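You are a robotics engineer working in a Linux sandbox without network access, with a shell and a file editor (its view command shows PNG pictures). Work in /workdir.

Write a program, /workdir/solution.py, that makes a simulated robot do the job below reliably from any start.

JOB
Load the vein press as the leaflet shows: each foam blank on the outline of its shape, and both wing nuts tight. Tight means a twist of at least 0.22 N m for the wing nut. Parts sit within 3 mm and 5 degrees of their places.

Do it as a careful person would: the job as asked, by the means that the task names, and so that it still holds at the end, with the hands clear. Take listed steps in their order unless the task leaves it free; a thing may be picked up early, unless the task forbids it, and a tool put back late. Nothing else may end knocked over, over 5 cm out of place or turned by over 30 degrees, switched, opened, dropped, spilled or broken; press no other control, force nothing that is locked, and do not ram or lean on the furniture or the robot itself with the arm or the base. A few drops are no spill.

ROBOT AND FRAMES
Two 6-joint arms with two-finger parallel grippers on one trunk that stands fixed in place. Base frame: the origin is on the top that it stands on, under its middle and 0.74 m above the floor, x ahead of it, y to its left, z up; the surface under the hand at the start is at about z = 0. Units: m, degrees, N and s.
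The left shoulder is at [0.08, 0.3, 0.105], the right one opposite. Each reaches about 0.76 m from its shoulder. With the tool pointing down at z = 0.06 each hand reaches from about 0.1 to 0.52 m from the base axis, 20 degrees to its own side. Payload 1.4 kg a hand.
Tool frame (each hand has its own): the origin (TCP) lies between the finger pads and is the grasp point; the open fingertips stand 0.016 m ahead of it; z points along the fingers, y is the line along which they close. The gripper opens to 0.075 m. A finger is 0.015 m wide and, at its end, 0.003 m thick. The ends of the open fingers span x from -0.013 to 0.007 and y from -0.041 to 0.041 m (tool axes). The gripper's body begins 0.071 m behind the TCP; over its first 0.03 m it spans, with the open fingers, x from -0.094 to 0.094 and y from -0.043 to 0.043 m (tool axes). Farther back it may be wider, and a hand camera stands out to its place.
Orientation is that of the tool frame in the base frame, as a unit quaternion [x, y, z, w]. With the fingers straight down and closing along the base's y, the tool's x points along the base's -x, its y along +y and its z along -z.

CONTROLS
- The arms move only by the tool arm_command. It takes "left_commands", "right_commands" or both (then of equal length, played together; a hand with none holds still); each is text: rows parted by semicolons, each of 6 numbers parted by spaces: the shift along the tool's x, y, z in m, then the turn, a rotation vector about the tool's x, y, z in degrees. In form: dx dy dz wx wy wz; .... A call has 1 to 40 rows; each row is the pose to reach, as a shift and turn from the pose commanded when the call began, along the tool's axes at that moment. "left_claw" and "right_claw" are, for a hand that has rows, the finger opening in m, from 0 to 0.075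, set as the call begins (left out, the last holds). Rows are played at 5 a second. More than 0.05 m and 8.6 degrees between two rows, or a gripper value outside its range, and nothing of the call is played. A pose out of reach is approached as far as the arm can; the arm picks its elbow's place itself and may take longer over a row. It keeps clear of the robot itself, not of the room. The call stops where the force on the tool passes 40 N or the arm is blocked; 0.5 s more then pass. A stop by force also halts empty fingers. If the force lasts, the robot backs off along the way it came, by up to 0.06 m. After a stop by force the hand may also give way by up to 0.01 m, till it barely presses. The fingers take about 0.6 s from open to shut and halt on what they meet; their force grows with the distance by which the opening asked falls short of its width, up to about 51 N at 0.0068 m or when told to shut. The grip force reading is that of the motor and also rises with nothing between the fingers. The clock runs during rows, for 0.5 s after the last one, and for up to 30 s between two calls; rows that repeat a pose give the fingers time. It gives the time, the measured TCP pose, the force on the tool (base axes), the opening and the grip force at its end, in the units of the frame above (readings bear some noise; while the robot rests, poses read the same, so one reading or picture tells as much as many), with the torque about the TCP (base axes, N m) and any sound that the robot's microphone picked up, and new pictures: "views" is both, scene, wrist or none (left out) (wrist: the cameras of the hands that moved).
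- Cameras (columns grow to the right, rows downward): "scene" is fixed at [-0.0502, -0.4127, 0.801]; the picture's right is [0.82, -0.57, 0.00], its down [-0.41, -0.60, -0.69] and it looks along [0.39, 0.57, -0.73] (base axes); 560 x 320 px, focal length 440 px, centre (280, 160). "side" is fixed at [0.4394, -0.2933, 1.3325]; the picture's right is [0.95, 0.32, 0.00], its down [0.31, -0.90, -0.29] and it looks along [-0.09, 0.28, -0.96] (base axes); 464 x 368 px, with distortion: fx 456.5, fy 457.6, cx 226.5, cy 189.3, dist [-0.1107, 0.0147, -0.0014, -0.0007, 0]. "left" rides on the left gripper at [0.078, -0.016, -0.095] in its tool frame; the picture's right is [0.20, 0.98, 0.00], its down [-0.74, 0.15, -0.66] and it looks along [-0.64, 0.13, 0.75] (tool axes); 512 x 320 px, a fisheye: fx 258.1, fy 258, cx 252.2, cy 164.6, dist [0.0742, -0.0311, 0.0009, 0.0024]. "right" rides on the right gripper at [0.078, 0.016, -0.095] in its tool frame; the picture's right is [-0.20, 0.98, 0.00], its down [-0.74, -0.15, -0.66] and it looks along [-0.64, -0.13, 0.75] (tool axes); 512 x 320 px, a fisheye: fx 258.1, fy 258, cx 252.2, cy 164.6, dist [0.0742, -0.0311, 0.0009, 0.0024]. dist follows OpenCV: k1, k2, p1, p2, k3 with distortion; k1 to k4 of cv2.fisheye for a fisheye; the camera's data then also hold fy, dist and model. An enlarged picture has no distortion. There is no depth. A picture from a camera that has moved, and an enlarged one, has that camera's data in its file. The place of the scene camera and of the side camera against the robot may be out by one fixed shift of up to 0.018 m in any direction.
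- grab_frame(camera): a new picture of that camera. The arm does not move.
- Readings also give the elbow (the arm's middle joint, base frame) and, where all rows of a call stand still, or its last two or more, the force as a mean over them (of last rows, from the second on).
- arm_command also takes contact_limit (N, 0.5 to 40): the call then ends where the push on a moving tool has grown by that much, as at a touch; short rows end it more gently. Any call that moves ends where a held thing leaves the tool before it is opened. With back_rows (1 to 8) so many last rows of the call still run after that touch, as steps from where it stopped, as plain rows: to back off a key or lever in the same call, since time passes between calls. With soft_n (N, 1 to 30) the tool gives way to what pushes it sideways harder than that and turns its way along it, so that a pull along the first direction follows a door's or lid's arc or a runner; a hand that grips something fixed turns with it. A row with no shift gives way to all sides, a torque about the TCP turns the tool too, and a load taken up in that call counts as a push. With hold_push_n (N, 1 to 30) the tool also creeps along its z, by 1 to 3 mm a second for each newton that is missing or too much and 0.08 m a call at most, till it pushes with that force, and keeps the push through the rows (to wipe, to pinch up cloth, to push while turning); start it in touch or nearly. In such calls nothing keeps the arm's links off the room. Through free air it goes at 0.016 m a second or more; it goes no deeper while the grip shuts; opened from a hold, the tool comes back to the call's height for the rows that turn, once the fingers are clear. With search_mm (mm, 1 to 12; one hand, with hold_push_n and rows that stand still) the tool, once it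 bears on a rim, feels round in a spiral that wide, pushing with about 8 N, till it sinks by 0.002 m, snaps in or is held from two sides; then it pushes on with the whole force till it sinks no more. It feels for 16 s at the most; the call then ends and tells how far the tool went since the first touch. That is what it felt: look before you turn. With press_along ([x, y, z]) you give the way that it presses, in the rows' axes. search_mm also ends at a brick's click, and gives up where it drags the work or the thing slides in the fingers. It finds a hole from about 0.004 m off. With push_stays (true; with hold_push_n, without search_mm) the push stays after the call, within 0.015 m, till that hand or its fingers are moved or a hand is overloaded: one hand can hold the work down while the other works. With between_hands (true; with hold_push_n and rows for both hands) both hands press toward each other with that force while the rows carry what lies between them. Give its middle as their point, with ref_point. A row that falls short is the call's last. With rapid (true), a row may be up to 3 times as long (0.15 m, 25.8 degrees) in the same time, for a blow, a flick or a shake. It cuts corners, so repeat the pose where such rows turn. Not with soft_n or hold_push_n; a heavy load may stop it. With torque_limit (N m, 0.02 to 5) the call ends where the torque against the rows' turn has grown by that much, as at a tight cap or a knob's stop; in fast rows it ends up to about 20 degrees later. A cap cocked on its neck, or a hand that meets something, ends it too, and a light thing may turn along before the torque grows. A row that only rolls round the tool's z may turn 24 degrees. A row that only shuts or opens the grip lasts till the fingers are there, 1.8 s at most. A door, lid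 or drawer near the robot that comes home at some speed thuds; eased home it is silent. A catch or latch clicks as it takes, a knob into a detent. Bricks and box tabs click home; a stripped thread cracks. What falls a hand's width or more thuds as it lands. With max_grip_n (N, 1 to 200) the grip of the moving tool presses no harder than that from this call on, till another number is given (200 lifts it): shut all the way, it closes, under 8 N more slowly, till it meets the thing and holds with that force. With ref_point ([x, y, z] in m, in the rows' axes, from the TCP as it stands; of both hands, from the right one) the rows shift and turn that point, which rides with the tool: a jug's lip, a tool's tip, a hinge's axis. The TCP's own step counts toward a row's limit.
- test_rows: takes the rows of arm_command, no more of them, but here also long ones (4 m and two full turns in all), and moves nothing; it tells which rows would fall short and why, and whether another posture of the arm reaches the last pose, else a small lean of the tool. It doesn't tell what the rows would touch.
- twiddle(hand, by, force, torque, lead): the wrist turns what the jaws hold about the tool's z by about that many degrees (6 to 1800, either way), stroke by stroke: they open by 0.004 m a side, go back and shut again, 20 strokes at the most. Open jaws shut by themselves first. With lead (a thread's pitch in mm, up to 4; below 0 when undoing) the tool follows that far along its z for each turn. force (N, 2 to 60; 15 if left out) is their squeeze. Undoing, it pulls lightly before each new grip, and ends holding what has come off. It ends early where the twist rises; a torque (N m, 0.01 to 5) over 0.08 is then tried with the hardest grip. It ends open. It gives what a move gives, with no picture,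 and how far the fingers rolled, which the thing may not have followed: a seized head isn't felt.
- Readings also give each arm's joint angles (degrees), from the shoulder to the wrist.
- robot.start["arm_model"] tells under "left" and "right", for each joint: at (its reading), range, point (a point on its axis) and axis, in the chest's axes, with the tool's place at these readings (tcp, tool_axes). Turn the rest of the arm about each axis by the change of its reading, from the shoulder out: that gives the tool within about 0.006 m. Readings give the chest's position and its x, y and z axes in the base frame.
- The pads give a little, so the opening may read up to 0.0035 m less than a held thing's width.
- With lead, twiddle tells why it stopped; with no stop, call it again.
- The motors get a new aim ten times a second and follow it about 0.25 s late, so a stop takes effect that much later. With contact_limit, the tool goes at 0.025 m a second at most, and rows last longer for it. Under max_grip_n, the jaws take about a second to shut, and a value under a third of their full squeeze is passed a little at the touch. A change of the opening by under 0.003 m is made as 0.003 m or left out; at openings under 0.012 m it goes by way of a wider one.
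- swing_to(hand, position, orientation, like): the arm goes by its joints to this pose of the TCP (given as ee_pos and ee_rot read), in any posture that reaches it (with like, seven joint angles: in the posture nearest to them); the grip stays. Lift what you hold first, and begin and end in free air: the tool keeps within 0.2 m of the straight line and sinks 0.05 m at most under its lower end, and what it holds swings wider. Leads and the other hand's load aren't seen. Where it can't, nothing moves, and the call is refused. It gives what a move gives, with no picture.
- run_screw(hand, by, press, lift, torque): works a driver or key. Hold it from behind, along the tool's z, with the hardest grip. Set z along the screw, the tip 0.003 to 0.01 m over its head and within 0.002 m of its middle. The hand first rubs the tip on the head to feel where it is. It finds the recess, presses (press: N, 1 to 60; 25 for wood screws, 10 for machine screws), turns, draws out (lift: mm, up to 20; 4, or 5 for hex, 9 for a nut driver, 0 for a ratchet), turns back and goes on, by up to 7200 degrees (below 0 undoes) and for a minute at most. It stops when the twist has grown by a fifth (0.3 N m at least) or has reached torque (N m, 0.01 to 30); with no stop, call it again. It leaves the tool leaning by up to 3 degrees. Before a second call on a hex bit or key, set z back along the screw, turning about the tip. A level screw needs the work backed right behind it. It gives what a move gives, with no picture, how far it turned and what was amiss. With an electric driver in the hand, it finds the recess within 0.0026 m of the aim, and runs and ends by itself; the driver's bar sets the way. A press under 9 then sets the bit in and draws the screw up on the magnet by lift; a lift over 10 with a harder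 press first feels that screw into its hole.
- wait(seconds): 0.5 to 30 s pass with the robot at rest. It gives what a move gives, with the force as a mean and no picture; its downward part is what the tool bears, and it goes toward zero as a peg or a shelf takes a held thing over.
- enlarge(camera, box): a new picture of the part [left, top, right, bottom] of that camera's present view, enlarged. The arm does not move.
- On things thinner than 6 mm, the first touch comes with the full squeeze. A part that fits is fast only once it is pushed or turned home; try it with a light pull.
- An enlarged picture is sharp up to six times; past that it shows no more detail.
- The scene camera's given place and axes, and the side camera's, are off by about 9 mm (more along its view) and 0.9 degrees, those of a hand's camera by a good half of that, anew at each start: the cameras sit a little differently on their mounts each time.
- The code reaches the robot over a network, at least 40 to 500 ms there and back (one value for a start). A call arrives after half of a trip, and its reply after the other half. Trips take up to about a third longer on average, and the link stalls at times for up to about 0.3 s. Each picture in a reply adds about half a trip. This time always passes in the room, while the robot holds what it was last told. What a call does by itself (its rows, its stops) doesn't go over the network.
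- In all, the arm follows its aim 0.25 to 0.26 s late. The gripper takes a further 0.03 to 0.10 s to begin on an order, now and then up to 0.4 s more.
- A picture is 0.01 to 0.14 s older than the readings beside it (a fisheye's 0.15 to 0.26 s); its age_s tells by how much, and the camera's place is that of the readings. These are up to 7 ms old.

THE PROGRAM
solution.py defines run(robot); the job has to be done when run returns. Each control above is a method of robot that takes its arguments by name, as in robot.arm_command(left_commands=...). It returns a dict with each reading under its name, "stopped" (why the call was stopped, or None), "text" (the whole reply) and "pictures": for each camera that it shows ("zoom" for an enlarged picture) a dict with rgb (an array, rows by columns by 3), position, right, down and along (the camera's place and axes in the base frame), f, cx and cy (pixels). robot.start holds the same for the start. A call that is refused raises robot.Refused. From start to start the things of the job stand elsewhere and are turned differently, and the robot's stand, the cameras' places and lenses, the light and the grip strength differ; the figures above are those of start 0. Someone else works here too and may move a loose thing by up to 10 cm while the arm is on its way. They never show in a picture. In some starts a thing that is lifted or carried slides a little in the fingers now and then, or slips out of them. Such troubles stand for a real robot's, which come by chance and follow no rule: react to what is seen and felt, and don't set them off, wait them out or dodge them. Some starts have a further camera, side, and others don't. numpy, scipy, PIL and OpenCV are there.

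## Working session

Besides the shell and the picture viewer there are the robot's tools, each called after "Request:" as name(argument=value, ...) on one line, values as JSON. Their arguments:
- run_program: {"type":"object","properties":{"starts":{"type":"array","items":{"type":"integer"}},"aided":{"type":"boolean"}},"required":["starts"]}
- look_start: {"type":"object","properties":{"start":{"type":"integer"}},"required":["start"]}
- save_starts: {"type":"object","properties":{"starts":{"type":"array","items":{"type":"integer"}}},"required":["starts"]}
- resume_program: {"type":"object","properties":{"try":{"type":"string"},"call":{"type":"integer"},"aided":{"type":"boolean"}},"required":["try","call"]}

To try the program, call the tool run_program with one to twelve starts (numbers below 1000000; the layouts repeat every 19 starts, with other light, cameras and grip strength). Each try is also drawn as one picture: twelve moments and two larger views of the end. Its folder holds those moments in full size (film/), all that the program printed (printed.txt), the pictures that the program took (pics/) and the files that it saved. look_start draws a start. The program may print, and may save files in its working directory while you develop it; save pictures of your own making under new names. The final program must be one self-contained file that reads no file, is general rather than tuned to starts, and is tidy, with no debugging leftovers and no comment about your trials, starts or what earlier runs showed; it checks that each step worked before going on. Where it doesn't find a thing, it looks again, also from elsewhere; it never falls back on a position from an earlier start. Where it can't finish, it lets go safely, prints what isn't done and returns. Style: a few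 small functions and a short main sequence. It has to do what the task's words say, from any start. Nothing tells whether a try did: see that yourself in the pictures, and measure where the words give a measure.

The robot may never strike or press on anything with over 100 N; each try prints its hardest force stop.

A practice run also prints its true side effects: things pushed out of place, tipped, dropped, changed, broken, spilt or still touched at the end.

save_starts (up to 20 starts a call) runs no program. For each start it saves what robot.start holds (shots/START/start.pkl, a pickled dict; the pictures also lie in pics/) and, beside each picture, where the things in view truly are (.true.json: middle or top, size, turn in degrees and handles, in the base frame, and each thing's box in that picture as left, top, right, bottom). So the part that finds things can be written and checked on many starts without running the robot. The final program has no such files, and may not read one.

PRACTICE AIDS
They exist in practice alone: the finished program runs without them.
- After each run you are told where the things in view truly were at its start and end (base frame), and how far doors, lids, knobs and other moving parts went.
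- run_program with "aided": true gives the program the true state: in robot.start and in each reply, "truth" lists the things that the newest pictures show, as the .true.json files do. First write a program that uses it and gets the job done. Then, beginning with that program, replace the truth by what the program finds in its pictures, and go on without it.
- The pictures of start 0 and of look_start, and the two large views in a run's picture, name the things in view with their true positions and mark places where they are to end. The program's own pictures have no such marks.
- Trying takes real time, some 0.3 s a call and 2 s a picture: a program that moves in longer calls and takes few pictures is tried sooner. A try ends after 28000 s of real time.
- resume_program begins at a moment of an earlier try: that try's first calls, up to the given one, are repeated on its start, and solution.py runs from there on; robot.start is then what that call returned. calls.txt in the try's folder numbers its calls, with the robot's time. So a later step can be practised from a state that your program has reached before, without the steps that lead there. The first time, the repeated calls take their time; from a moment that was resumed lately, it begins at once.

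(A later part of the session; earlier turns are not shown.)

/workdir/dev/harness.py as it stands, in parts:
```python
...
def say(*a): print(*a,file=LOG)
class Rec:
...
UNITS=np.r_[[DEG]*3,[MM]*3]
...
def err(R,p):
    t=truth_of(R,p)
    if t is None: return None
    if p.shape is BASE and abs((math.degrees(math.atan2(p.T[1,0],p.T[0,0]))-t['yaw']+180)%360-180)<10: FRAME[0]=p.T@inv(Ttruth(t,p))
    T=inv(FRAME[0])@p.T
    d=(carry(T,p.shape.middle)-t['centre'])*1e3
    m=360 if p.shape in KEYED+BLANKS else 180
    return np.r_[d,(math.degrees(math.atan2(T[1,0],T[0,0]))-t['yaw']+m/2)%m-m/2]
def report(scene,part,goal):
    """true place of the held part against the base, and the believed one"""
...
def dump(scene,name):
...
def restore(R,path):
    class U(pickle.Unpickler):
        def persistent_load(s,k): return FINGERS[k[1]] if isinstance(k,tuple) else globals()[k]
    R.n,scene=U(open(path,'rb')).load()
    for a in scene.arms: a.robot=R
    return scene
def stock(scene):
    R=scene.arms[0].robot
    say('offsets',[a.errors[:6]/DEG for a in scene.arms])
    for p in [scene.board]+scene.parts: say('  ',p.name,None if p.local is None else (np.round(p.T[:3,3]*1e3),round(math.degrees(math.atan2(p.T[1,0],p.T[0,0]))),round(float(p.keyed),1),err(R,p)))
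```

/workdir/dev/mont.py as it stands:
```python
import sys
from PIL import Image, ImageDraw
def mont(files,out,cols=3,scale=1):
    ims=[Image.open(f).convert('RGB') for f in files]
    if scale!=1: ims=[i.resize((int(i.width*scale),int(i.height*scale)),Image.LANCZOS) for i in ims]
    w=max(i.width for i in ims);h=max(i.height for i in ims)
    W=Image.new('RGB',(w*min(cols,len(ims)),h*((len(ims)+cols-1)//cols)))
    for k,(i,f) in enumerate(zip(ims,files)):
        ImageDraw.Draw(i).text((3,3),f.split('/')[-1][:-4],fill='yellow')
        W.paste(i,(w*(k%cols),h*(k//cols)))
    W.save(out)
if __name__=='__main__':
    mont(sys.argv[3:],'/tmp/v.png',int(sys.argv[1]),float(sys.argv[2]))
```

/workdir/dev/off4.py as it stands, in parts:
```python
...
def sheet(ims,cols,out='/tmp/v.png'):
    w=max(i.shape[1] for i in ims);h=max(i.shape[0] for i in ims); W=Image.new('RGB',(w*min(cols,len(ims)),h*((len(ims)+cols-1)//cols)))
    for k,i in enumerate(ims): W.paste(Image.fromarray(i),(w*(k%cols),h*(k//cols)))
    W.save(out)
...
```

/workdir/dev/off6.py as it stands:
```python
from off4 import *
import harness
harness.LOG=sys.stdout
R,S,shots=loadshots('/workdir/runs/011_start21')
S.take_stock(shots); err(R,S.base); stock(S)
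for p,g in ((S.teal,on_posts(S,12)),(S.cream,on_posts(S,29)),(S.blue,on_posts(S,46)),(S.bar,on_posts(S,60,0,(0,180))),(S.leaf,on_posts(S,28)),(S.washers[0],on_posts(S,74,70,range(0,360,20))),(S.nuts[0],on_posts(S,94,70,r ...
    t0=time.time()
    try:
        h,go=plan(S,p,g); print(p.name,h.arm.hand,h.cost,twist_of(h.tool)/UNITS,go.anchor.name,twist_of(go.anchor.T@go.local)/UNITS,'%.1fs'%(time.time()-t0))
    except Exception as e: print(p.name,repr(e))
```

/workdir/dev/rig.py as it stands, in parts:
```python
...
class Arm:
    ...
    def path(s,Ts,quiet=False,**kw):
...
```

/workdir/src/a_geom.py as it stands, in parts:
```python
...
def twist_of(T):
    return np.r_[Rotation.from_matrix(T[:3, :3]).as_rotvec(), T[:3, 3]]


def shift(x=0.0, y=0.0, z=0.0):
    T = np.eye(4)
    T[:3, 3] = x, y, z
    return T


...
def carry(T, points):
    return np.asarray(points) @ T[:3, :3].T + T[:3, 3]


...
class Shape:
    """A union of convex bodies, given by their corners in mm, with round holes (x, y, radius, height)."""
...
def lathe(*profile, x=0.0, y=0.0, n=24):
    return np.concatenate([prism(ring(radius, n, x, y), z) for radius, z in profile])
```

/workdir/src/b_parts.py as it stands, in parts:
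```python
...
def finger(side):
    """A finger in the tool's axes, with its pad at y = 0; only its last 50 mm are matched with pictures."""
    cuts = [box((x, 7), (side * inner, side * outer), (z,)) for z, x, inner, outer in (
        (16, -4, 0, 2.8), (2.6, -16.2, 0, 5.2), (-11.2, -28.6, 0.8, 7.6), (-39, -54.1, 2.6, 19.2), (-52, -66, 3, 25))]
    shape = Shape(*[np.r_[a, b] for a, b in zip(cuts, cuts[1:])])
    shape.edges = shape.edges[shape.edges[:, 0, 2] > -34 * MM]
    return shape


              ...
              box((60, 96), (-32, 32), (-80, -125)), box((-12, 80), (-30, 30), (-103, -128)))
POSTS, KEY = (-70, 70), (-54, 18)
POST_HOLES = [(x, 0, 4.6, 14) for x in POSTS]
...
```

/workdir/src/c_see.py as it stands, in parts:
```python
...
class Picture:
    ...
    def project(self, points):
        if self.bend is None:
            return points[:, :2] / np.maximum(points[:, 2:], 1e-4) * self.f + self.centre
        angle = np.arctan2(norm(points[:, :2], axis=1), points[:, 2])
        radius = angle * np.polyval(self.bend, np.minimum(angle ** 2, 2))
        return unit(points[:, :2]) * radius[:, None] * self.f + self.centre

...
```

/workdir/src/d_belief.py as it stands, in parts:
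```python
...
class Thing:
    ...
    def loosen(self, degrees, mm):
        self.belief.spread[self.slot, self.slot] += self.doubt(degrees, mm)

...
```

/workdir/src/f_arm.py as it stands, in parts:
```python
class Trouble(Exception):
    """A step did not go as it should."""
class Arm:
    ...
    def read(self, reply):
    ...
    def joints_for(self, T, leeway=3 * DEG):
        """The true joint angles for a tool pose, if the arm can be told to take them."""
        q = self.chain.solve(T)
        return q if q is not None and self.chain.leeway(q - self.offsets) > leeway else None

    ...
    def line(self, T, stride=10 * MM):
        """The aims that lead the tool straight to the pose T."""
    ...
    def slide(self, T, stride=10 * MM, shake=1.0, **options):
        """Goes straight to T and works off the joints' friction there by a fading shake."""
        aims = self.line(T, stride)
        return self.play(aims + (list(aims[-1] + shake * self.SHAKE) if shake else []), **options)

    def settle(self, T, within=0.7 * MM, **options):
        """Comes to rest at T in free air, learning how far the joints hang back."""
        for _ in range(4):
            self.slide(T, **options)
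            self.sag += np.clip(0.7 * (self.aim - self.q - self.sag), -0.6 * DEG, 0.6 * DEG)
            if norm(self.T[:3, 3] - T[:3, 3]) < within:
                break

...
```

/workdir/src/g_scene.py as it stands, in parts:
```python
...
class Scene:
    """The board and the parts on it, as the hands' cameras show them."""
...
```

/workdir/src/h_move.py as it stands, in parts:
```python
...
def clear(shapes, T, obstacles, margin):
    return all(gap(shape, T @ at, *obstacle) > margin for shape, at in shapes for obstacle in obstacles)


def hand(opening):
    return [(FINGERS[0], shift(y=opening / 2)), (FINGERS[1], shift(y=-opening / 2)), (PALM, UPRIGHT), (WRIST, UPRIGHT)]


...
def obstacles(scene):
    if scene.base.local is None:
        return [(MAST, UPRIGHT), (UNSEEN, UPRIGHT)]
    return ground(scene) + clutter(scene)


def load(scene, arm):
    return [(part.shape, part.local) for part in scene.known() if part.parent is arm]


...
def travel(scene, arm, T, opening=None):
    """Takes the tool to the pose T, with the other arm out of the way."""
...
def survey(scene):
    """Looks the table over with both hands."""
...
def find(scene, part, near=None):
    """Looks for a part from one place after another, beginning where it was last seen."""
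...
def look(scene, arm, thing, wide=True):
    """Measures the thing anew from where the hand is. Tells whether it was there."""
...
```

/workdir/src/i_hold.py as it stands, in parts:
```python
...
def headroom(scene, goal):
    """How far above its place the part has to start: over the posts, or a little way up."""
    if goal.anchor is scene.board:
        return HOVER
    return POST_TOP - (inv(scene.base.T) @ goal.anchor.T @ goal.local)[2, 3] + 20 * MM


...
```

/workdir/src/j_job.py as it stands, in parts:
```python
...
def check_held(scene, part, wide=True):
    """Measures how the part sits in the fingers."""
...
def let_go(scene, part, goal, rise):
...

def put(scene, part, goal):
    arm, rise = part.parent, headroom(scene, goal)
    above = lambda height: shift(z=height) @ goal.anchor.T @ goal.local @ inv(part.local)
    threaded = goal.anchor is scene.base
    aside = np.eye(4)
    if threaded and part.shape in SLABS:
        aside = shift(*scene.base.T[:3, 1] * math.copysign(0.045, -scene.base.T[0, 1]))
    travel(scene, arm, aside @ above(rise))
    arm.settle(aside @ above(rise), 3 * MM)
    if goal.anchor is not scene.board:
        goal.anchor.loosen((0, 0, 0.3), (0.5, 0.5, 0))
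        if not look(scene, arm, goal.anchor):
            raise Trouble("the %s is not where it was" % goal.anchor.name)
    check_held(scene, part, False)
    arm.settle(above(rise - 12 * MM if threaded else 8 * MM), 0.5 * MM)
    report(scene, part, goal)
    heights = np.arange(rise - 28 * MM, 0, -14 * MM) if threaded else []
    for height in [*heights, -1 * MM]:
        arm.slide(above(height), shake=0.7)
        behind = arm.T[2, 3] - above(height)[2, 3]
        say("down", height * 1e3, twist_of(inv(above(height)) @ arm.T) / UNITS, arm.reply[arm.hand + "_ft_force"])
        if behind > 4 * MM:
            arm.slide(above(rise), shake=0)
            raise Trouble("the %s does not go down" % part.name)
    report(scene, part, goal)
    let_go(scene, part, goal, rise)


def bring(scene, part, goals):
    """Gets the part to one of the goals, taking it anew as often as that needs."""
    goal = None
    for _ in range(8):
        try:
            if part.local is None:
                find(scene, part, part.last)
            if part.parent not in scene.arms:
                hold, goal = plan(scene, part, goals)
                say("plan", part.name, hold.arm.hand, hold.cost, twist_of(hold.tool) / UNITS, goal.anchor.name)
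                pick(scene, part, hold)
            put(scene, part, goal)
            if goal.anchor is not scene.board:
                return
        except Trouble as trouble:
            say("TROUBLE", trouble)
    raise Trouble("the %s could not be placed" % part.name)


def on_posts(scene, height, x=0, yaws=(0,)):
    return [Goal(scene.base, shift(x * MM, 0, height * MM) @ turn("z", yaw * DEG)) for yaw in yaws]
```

View /tmp/v.png

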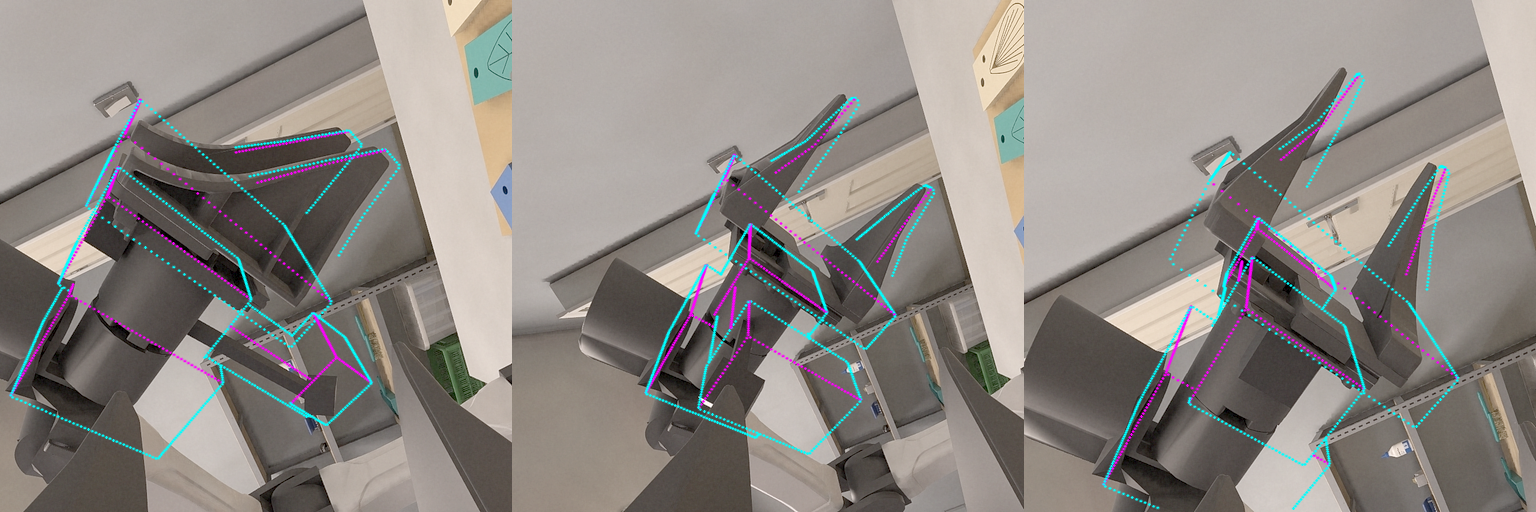

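```bash
cd /workdir/dev; cat > hnd.py <<'E'
from off4 import *
from scipy.optimize import least_squares
out=pickle.load(open('/workdir/runs/012_start21/hand.pkl','rb'))
ims=[]
# tip pixels clicked: shift only
tips={0:[((1.5,-29.4,16),(381,154)),((1.5,29.4,16),(346,138))],2:[((1.5,29.4,16),(1342-1024,69)),((1.5,-29.4,16),(1431-1024,165))],1:[((1.5,29.4,16),(840-512,97)),((1.5,-29.4,16),(916-512,185))]}
for k,(p,T,o) in enumerate(out):
    if k==1: continue
    P=np.array([t[0] for t in tips[k]])*MM; U=np.array([t[1] for t in tips[k]])
    if norm(p.project(carry(T,P))-U)>norm(p.project(carry(T,P[::-1]))-U): P=P[::-1]
    r=least_squares(lambda x:np.r_[(p.project(carry(shift(*x*MM)@T,P))-U).ravel(),x/5],np.zeros(3)); T=shift(*r.x*MM)@T; print(r.x,inv(T)[:3,3]*1e3)
    # rectify onto a plane
    a,z=np.meshgrid(np.arange(-120,120,1/3),np.arange(-210,30,1/3))
    Q=np.c_[a.ravel(),np.full(a.size,0),z.ravel()] if k==0 else np.c_[np.full(a.size,0),a.ravel(),z.ravel()]
    im=np.uint8(255*(p.at(p.project(carry(T,Q*MM)).reshape(*a.shape,2))/255)**.55).copy()
    for v in range(-120,120,20):
        cv2.line(im,((v+120)*3,0),((v+120)*3,720),(0,255,255),1); cv2.putText(im,str(v),((v+120)*3+2,715),0,.4,(255,0,0))
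    for v in range(-200,30,20):
        cv2.line(im,(0,(v+210)*3),(720,(v+210)*3),(0,255,255),1); cv2.putText(im,str(v),(2,(v+210)*3-2),0,.4,(255,0,0))
    ims.append(im)
sheet(ims,2)
E
python3 hnd.py
```

```text
[-4.8 -2.2  2.2] [-103.  -277.8  -13.2]
[-8.2  3.  -7. ] [-312.7   50.5  -12.7]
```

View /tmp/v.png

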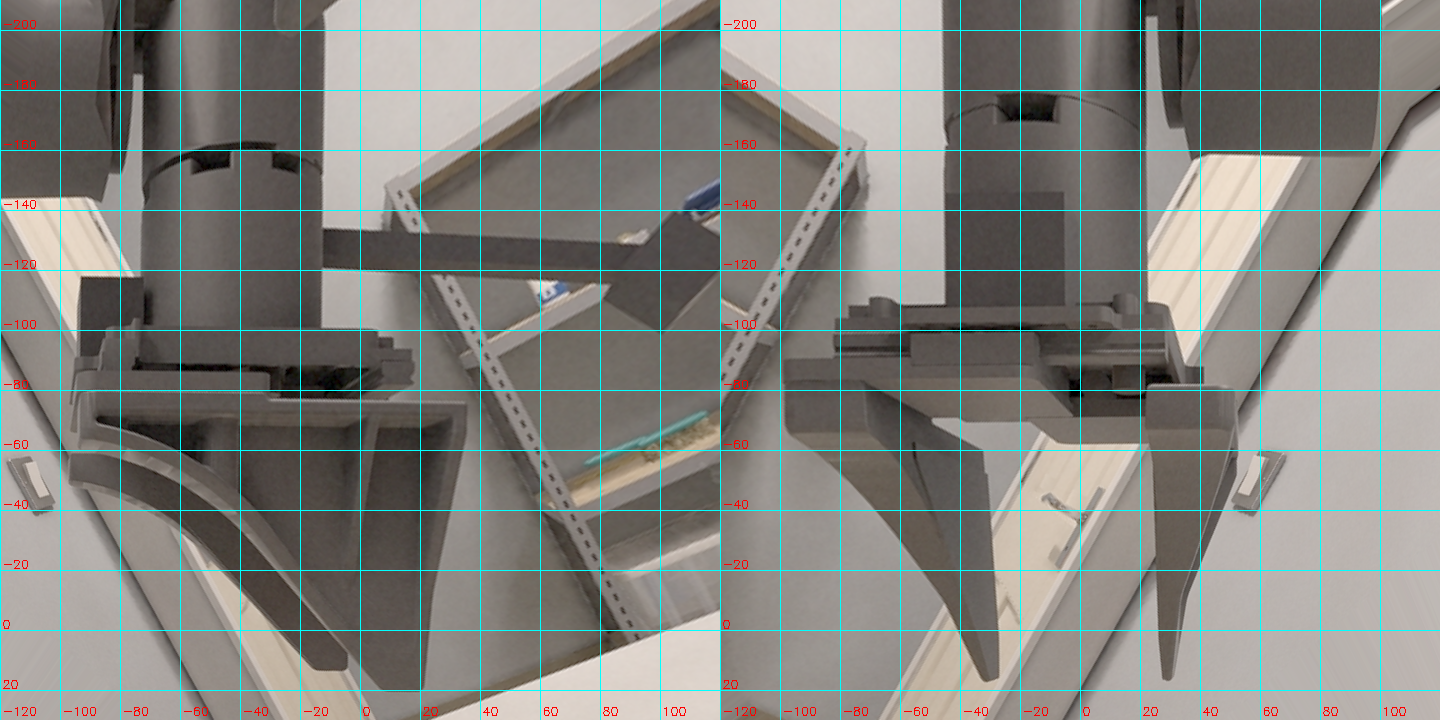

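```bash
cd /workdir; python3 - <<'E'
s=open('src/b_parts.py').read()
s=s.replace("(-39, -54.1, 2.6, 19.2), (-52, -66, 3, 25))]","(-39, -54.1, 2.6, 19.2),\n        (-47, -70, 3, 24), (-52, -92, 3, 27), (-66, -92, 3, 27))]")
a=s.index('PALM ='); b=s.index('POSTS, KEY')
s=s[:a]+'''PALM = Shape(box((-96, 13), (-48, 48), (-60, -95)))
WRIST = Shape(box((-96, -12), (-32, 32), (-95, -135)), lathe((85, -135), (85, -205), x=-44, n=8),
              box((-12, 90), (-25, 25), (-111, -129)),
              [(x, y, z) for x, z in ((66, -104), (85, -88), (107, -115), (88, -132)) for y in (-32, 32)])
'''+s[b:]
open('src/b_parts.py','w').write(s)
E
cd dev; python3 off6.py | tail -8; cd ..
cat > solution.py <<'E'
import sys; sys.path.insert(0,'/workdir/dev')
from harness import *
def run(robot):
    R=Rec(robot); scene=Scene(R); scene.verbose=False
    try:
        survey(scene)
        for part in scene.parts: find(scene,part)
        R.grab_frame(camera='scene'); err(R,scene.base); stock(scene); dump(scene,'survey'); scene.verbose=True
        bring(scene,scene.teal,on_posts(scene,12)); dump(scene,'teal')
    except Exception: say(traceback.format_exc())
E
```

```text
teal mould left 1.0 [  0.  170.    0.   -0.6   0.   20.1] press base [ -0.    0.1 -90.6 344.2 193.   21.1] 0.2s
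cream mould left 0.0 [  0.  180.    0.    1.5   0.   20. ] press base [ -0.    0.1 -90.6 344.3 193.   38.1] 0.2s
blue mould TypeError("'NoneType' object is not subscriptable")
clamp bar left 0.0 [  0.  180.    0.    1.5   0.   20. ] press base [ -0.    0.1 -90.6 344.3 192.9  69.1] 0.4s
leaf blank left 0.5333333333333333 [  0.  180.    0.   -6.5   0.   14.5] press base [ -0.    0.1 -90.6 344.3 193.   37.1] 0.0s
washer left 0.0 [-115.7  137.9    0.     0.3    1.5   18.5] press base [  0.    0.1 -10.6 343.6 122.9  83. ] 0.4s
wing nut right 5.333333333333333 [ 82.3  82.3 -59.8  -0.   10.9  24.1] board [ 20.4  20.4  88.3 240.9 -35.3  12.5] 0.1s
wing nut right 0.0 [  -0.   127.3 -127.3   -0.3   12.     9. ] board [ 90.   -0.   -0.  240.9 -23.3  17.5] 0.1s
```

Request:
run_program(starts=[19], aided=true)

```text
start 19: the program ran to its end; ended at 165 s after 67 calls; force stops 0; side effects: none; picture: runs/013_start19/film.png
truly, at the start (base frame, m): press base middle [0.33, 0.1, 0.056], turned -90.0 degrees; teal mould middle [0.355, 0.315, 0.016], turned -90.0 degrees; foam leaf blank middle [0.363, -0.071, 0.019], turned -90.0 degrees; cream mould middle [0.45, 0.315, 0.016], turned -90.0 degrees; foam petal blank middle [0.275, -0.07, 0.019], turned -90.0 degrees; blue mould middle [0.216, 0.399, 0.016], turned 117.0 degrees; clamp bar middle [0.455, 0.1, 0.016], turned -90.0 degrees; thick washer middle [0.418, -0.064, 0.014], turned -152.0 degrees; thick washer middle [0.43, -0.016, 0.014], turned -139.0 degrees; wing nut middle [0.351, -0.188, 0.018], turned 83.0 degrees; wing nut middle [0.192, 0.04, 0.008], turned 115.0 degrees; red plug middle [0.376, -0.409, 0.007], turned -90.0 degrees; red plug middle [0.376, -0.481, 0.007], turned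 -90.0 degrees; press work board middle [0.35, 0.1, 0.009], turned -90.0 degrees; red lead middle [0.267, -0.445, 0.003]; vein press leaflet middle [0.605, 0.137, 0.133], turned -90.0 degrees
truly, at the end (base frame, m): press base middle [0.33, 0.1, 0.056], turned -90.0 degrees; teal mould middle [0.33, 0.1, 0.03], turned -90.0 degrees; foam leaf blank middle [0.363, -0.071, 0.019], turned -90.0 degrees; cream mould middle [0.45, 0.315, 0.016], turned -90.0 degrees; foam petal blank middle [0.275, -0.07, 0.019], turned -90.0 degrees; blue mould middle [0.216, 0.399, 0.016], turned 117.0 degrees; clamp bar middle [0.455, 0.1, 0.016], turned -90.0 degrees; thick washer middle [0.418, -0.064, 0.014], turned -152.0 degrees; thick washer middle [0.43, -0.016, 0.014], turned -139.0 degrees; wing nut middle [0.352, -0.186, 0.017], turned 83.0 degrees; wing nut middle [0.192, 0.04, 0.008], turned 115.0 degrees; press work board middle [0.35, 0.1, 0.009], turned -90.0 degrees; red lead middle [0.267, -0.445, 0.003]; red plug middle [0.376, -0.409, 0.007], turned -90.0 degrees; red plug middle [0.376, -0.481, 0.007], turned -90.0 degrees; vein press leaflet middle [0.605, 0.137, 0.133], turned -90.0 degrees
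```

```bash
cd /workdir/runs/013*; cat log.txt
```

```text
offsets [array([-0.4,  0.9, -1. ,  1.2,  0.9, -1.1]), array([ 1.6,  0.9, -1.9,  0.3,  3.1,  0.6])]
   board (array([352., 104.,   0.]), 91, 0.0, array([ 0.8,  2.8, -4.5,  0.1]))
   press base (array([331., 101.,   9.]), -89, 0.3, array([0., 0., 0., 0.]))
   teal mould (array([354., 322.,   9.]), -89, 1.2, array([ 0.6,  5.6, -0.3,  0.1]))
   blue mould (array([209., 406.,  10.]), 118, 1.1, array([-3.7,  7.7,  0.6,  0.5]))
   cream mould (array([449., 324.,  16.]), 91, 0.0, array([  -1.4,    7. ,    6.3, -179.4]))
   clamp bar (array([456., 104.,   9.]), -90, 0.0, array([-0.2,  1.4, -0.1, -0.1]))
   leaf blank (array([366., -69.,  19.]), -89, 0.0, array([0.4, 0.8, 1.7, 0.2]))
   petal blank (array([278., -71.,  16.]), -90, 0.0, array([ 0.1, -1.3, -1.7, -0.2]))
   washer (array([423., -63.,   9.]), -1, 0.0, array([  1.9,  -0.8,  -0.6, -29.2]))
   washer (array([433., -15.,   9.]), -1, 0.0, array([  0.9,  -0.8,  -0.6, -42.3]))
   wing nut (array([182.,  34.,   5.]), 115, 0.0, array([-0.7, -1.2, -4.1, -1.1]))
   wing nut (array([ 344., -186.,   17.]), 83, 0.0, array([ 0.5, -1.3, -0.5, -0.5]))
== checkpoint survey call 30 t 65.2
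plan teal mould left 1.0 [  0.  170.    0.   -0.6   0.   20.1] press base
   #33 l zoom teal mould q0.85 moved [-0.   0.1  0.1 -0.1 -0.   0.2] err [ 1.   4.9 -0.3  0.1]
   #34 l zoom teal mould q1.00 moved [-0.3 -0.1 -0.   0.  -0.1  0.1] err [ 1.5  5.  -0.3  0. ]
   #36 l zoom teal mould q0.82 moved [-0.   0.1  0.1 -0.6 -0.3  0.3] err [ 1.6  5.1 -0.3  0. ]
   #37 l zoom teal mould q1.00 moved [-0.   0.   0.   0.   0.  -0.1] err [ 1.6  5.  -0.3  0. ]
gripped 0.0554 51.2 [ 0.  -0.1  0.  -0.3  0.   0.6]
   #43 l zoom teal mould q0.95 moved [-0.  -0.  -0.  -0.1  0.   0.1] err [ 0.8  4.6 -0.4 -0.1]
   #44 l zoom teal mould q1.00 moved [ 0.4 -0.1  0.1  0.   0.1 -0.1] err [ 0.9  4.6 -0.5 -0.1]
   #48 l wide press base q0.59 moved [-0. -0.  0. -0.  0. -0.] err [-0. -0.  0.  0.]
   #49 l zoom press base q0.79 moved [ 0.  -0.4  0.2 -1.2  0.   0. ] err [ 0. -0.  0.  0.]
   #51 l zoom teal mould q0.88 moved [ 0.2  0.3  0.  -0.   0.1 -0.3] err [0.6 0.5 0.5 0. ]
   #52 l zoom teal mould q1.00 moved [-0.1 -0.3  0.   0.1 -0.   0.3] err [0.6 0.4 0.8 0. ]
   #57 REPORT teal mould believed [ -0.6   1.5 108.2   0.1   0.1] true [  0.   1. 108.   0.   1.]
down 74.00000000000001 [ 0.2 -0.   0.1 -0.1 -0.5  0.7] [-0.7, 0.2, -2.2]
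down 60.000000000000014 [ 0.1  0.   0.1 -0.5 -0.3 -0.4] [0.6, 0.2, -2.1]
down 46.000000000000014 [ 0.  -0.1 -0.1 -1.  -0.1 -0.4] [-0.6, 0.4, -1.6]
down 32.000000000000014 [-0.  -0.1  0.1 -1.3 -0.4 -0.7] [-1.5, 0.7, -1.6]
down 18.000000000000014 [-0.2 -0.1  0.2 -0.9  0.  -1.2] [0.0, 0.6, -0.9]
down 4.000000000000018 [-0.2 -0.1  0.4 -1.5  0.3 -1.6] [-0.5, 1.0, -1.4]
down -1.0 [-0.1 -0.1 -0.2 -2.  -0.  -2.6] [-0.3, 0.6, -0.8]
   #65 REPORT teal mould believed [ 1.5 -0.  20.9  0.2  0.1] true [ 0.  0. 21.  0.  0.]
== checkpoint teal call 67 t 164.6
```

```bash
cd /workdir/runs/013*; ls ov; python3 ../../dev/mont.py 3 1 ov/0048.jpg ov/0049.jpg ov/0051.jpg ov/0052.jpg ov/0033.jpg ov/0034.jpg; cat calls.txt | awk '{printf "%s:%s:%s ",$1,$2,substr($4,1,3)}'
```

```text
0032.jpg
0033.jpg
0034.jpg
0036.jpg
0037.jpg
0042.jpg
0043.jpg
0044.jpg
0048.jpg
0049.jpg
0050.jpg
0051.jpg
0052.jpg
1:1.5:swi 2:3.2:swi 3:6.2:arm 4:6.5:gra 5:8.7:arm 6:9.1:gra 7:12.0:arm 8:12.3:enl 9:15.0:arm 10:15.6:enl 11:17.8:arm 12:18.2:gra 13:20.8:arm 14:21.2:gra 15:25.5:arm 16:29.6:arm 17:30.1:gra 18:38.7:arm 19:39.0:gra 20:41.9:arm 21:42.3:enl 22:45.0:arm 23:45.4:enl 24:53.9:arm 25:54.3:gra 26:62.0:arm 27:62.4:gra 28:65.2:arm 29:65.7:gra 30:83.9:gra 31:86.6:arm 32:87.1:gra 33:87.7:enl 34:88.3:enl 35:92.2:arm 36:92.6:enl 37:93.2:enl 38:97.0:arm 39:100.3:arm 40:102.8:arm 41:104.7:arm 42:105.1:gra 43:105.7:enl 44:106.3:enl 45:110.0:arm 46:113.3:arm 47:116.7:arm 48:117.1:gra 49:117.8:enl 50:118.4:enl 51:119.2:enl 52:119.8:enl 53:124.2:arm 54:127.5:arm 55:130.9:arm 56:134.2:arm 57:134.6:gra 58:138.2:arm 59:141.8:arm 60:145.3:arm 61:148.8:arm 62:152.4:arm 63:155.9:arm 64:159.2:arm 65:159.5:gra 66:162.2:arm 67:164.6:arm 
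```

View /tmp/v.png

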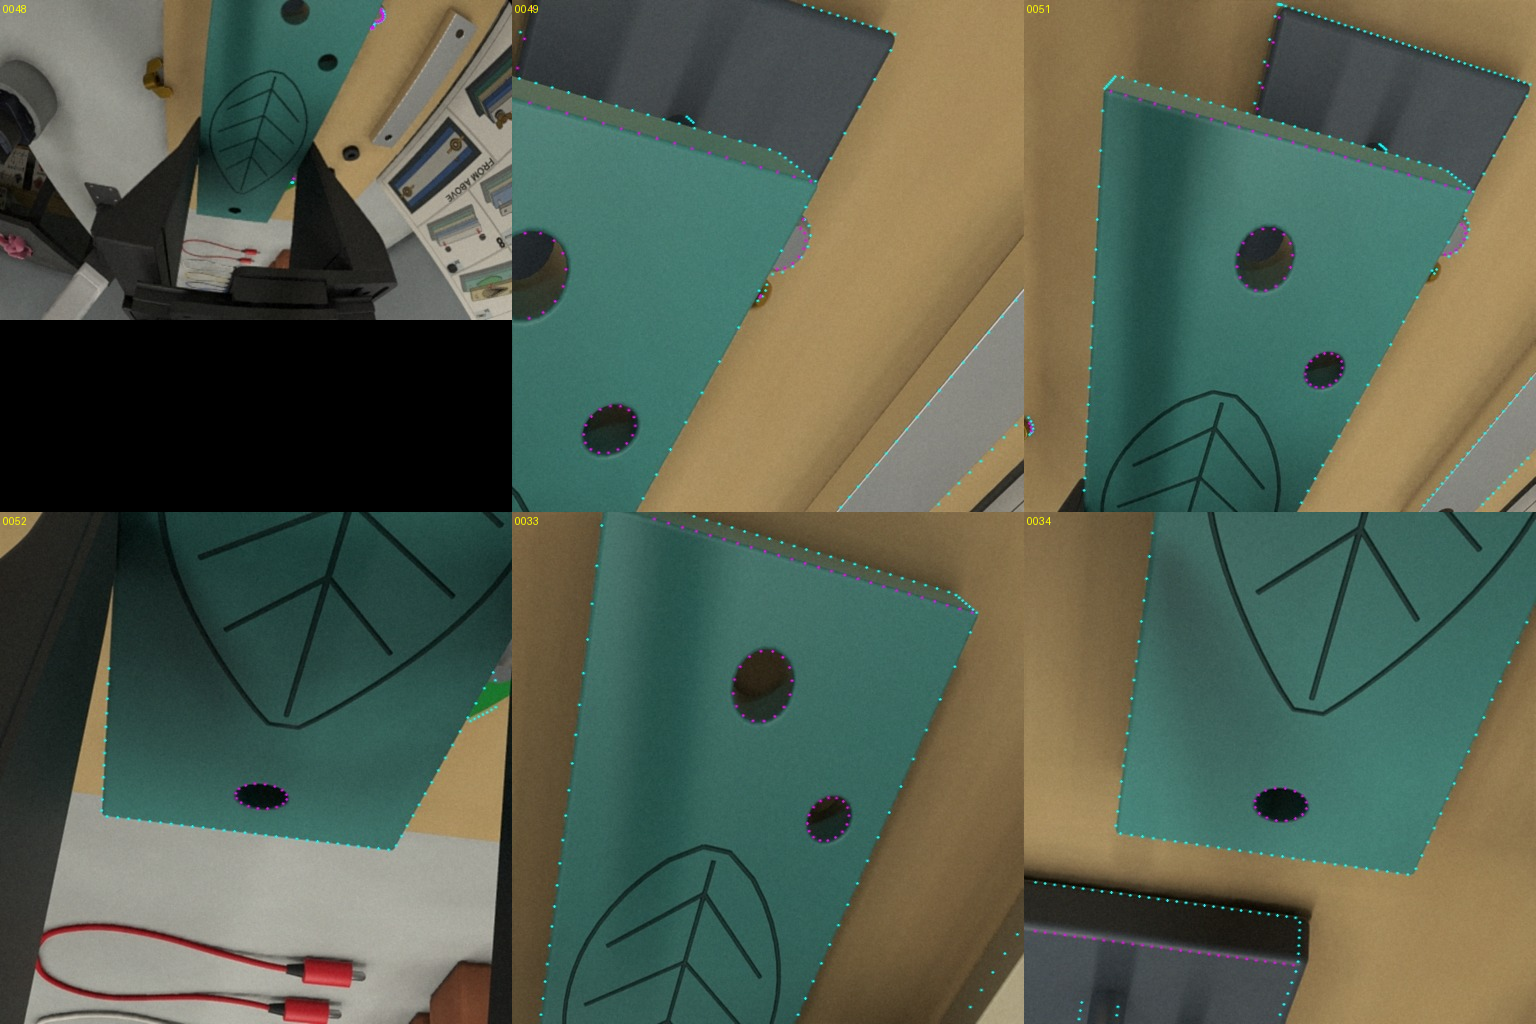

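```bash
cd /workdir; python3 - <<'E'
s=open('src/j_job.py').read()
a=s.index('def put('); b=s.index('def bring')
s=s[:a]+'''def sight(scene, part, goal, wide=True):
    """Measures the held part and what it is to go on, from one place."""
    goal.anchor.loosen((0, 0, 0.2), (0.3, 0.3, 0))
    if goal.anchor is not scene.board and not look(scene, part.parent, goal.anchor, wide):
        raise Trouble("the %s is not where it was" % goal.anchor.name)
    check_held(scene, part, False)


def put(scene, part, goal):
    arm, rise = part.parent, headroom(scene, goal)
    above = lambda height: shift(z=height) @ goal.anchor.T @ goal.local @ inv(part.local)
    threaded = goal.anchor is scene.base
    asides = [shift(y=y * arm.chain.side) for y in ((0.05, -0.08, 0) if threaded and part.shape in SLABS else (0,))]
    start = next((T for T in (above(rise) @ aside for aside in asides) if arm.joints_for(T) is not None and
                  clear(hand(arm.opening) + load(scene, arm), T, obstacles(scene), 8 * MM)), above(rise))
    travel(scene, arm, start)
    arm.settle(start, 3 * MM)
    sight(scene, part, goal)
    if part.shape not in SLABS:
        arm.settle(above(rise - 8 * MM if threaded else 12 * MM), 1 * MM)
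        sight(scene, part, goal, False)
    arm.settle(above(rise - 14 * MM if threaded else 4 * MM), 0.5 * MM)
    report(scene, part, goal)
    heights = np.arange(rise - 28 * MM, 0, -14 * MM) if threaded else []
    for height in [*heights, -1 * MM]:
        arm.slide(above(height), shake=0.7)
        behind = arm.T[2, 3] - above(height)[2, 3]
        say("down", round(height * 1e3), twist_of(inv(above(height)) @ arm.T) / UNITS, arm.reply[arm.hand + "_ft_force"])
        if behind > 4 * MM:
            arm.slide(above(rise), shake=0)
            raise Trouble("the %s does not go down" % part.name)
    report(scene, part, goal)
    let_go(scene, part, goal, rise)
    look(scene, arm, part)


'''+s[b:]
open('src/j_job.py','w').write(s)
E
cat > solution.py <<'E'
import sys; sys.path.insert(0,'/workdir/dev')
from harness import *
def run(robot):
    R=Rec(robot); scene=restore(R,'/workdir/runs/013_start19/teal.pkl')
    try:
        scene.teal.local=shift(z=14*MM)
        bring(scene,scene.leaf,[Goal(scene.teal,shift(z=16*MM))]); dump(scene,'leaf')
        bring(scene,scene.cream,on_posts(scene,31)); dump(scene,'cream')
        bring(scene,scene.petal,[Goal(scene.cream,shift(z=16*MM))]); dump(scene,'petal')
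    except Exception: say(traceback.format_exc())
E
```

```text
(no output)
```

Request:
resume_program(try="013_start19", call=67, aided=true)

```text
start 19: the program ran to its end; ended at 165 s after 0 calls; force stops 0; side effects: none; picture: runs/014_start19/film.png
truly, at the start (base frame, m): press base middle [0.33, 0.1, 0.056], turned -90.0 degrees; teal mould middle [0.355, 0.315, 0.016], turned -90.0 degrees; foam leaf blank middle [0.363, -0.071, 0.019], turned -90.0 degrees; cream mould middle [0.45, 0.315, 0.016], turned -90.0 degrees; foam petal blank middle [0.275, -0.07, 0.019], turned -90.0 degrees; blue mould middle [0.216, 0.399, 0.016], turned 117.0 degrees; clamp bar middle [0.455, 0.1, 0.016], turned -90.0 degrees; thick washer middle [0.418, -0.064, 0.014], turned -152.0 degrees; thick washer middle [0.43, -0.016, 0.014], turned -139.0 degrees; wing nut middle [0.351, -0.188, 0.018], turned 83.0 degrees; wing nut middle [0.192, 0.04, 0.008], turned 115.0 degrees; red plug middle [0.376, -0.409, 0.007], turned -90.0 degrees; red plug middle [0.376, -0.481, 0.007], turned -90.0 degrees; press work board middle [0.35, 0.1, 0.009], turned -90.0 degrees; red lead middle [0.267, -0.445, 0.003]; vein press leaflet middle [0.605, 0.137, 0.133], turned -90.0 degrees
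truly, at the end (base frame, m): press base middle [0.33, 0.1, 0.056], turned -90.0 degrees; teal mould middle [0.33, 0.1, 0.03], turned -90.0 degrees; foam leaf blank middle [0.363, -0.071, 0.019], turned -90.0 degrees; cream mould middle [0.45, 0.315, 0.016], turned -90.0 degrees; foam petal blank middle [0.275, -0.07, 0.019], turned -90.0 degrees; blue mould middle [0.216, 0.399, 0.016], turned 117.0 degrees; clamp bar middle [0.455, 0.1, 0.016], turned -90.0 degrees; thick washer middle [0.418, -0.064, 0.014], turned -152.0 degrees; thick washer middle [0.43, -0.016, 0.014], turned -139.0 degrees; wing nut middle [0.352, -0.186, 0.017], turned 83.0 degrees; wing nut middle [0.192, 0.04, 0.008], turned 115.0 degrees; press work board middle [0.35, 0.1, 0.009], turned -90.0 degrees; red lead middle [0.267, -0.445, 0.003]; red plug middle [0.376, -0.409, 0.007], turned -90.0 degrees; red plug middle [0.376, -0.481, 0.007], turned -90.0 degrees; vein press leaflet middle [0.605, 0.137, 0.133], turned -90.0 degrees
```

```bash
cd /workdir/runs/014*; cat log.txt
```

```text
TROUBLE no way to take the leaf blank
TROUBLE no way to take the leaf blank
TROUBLE no way to take the leaf blank
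TROUBLE no way to take the leaf blank
TROUBLE no way to take the leaf blank
TROUBLE no way to take the leaf blank
TROUBLE no way to take the leaf blank
TROUBLE no way to take the leaf blank
Traceback (most recent call last):
  File "solution.py", line 7, in run
    bring(scene,scene.leaf,[Goal(scene.teal,shift(z=16*MM))]); dump(scene,'leaf')
    ~~~~~^^^^^^^^^^^^^^^^^^^^^^^^^^^^^^^^^^^^^^^^^^^^^^^^^^^^
  File "/workdir/src/j_job.py", line 102, in bring
    raise Trouble("the %s could not be placed" % part.name)
harness.Trouble: the leaf blank could not be placed
```

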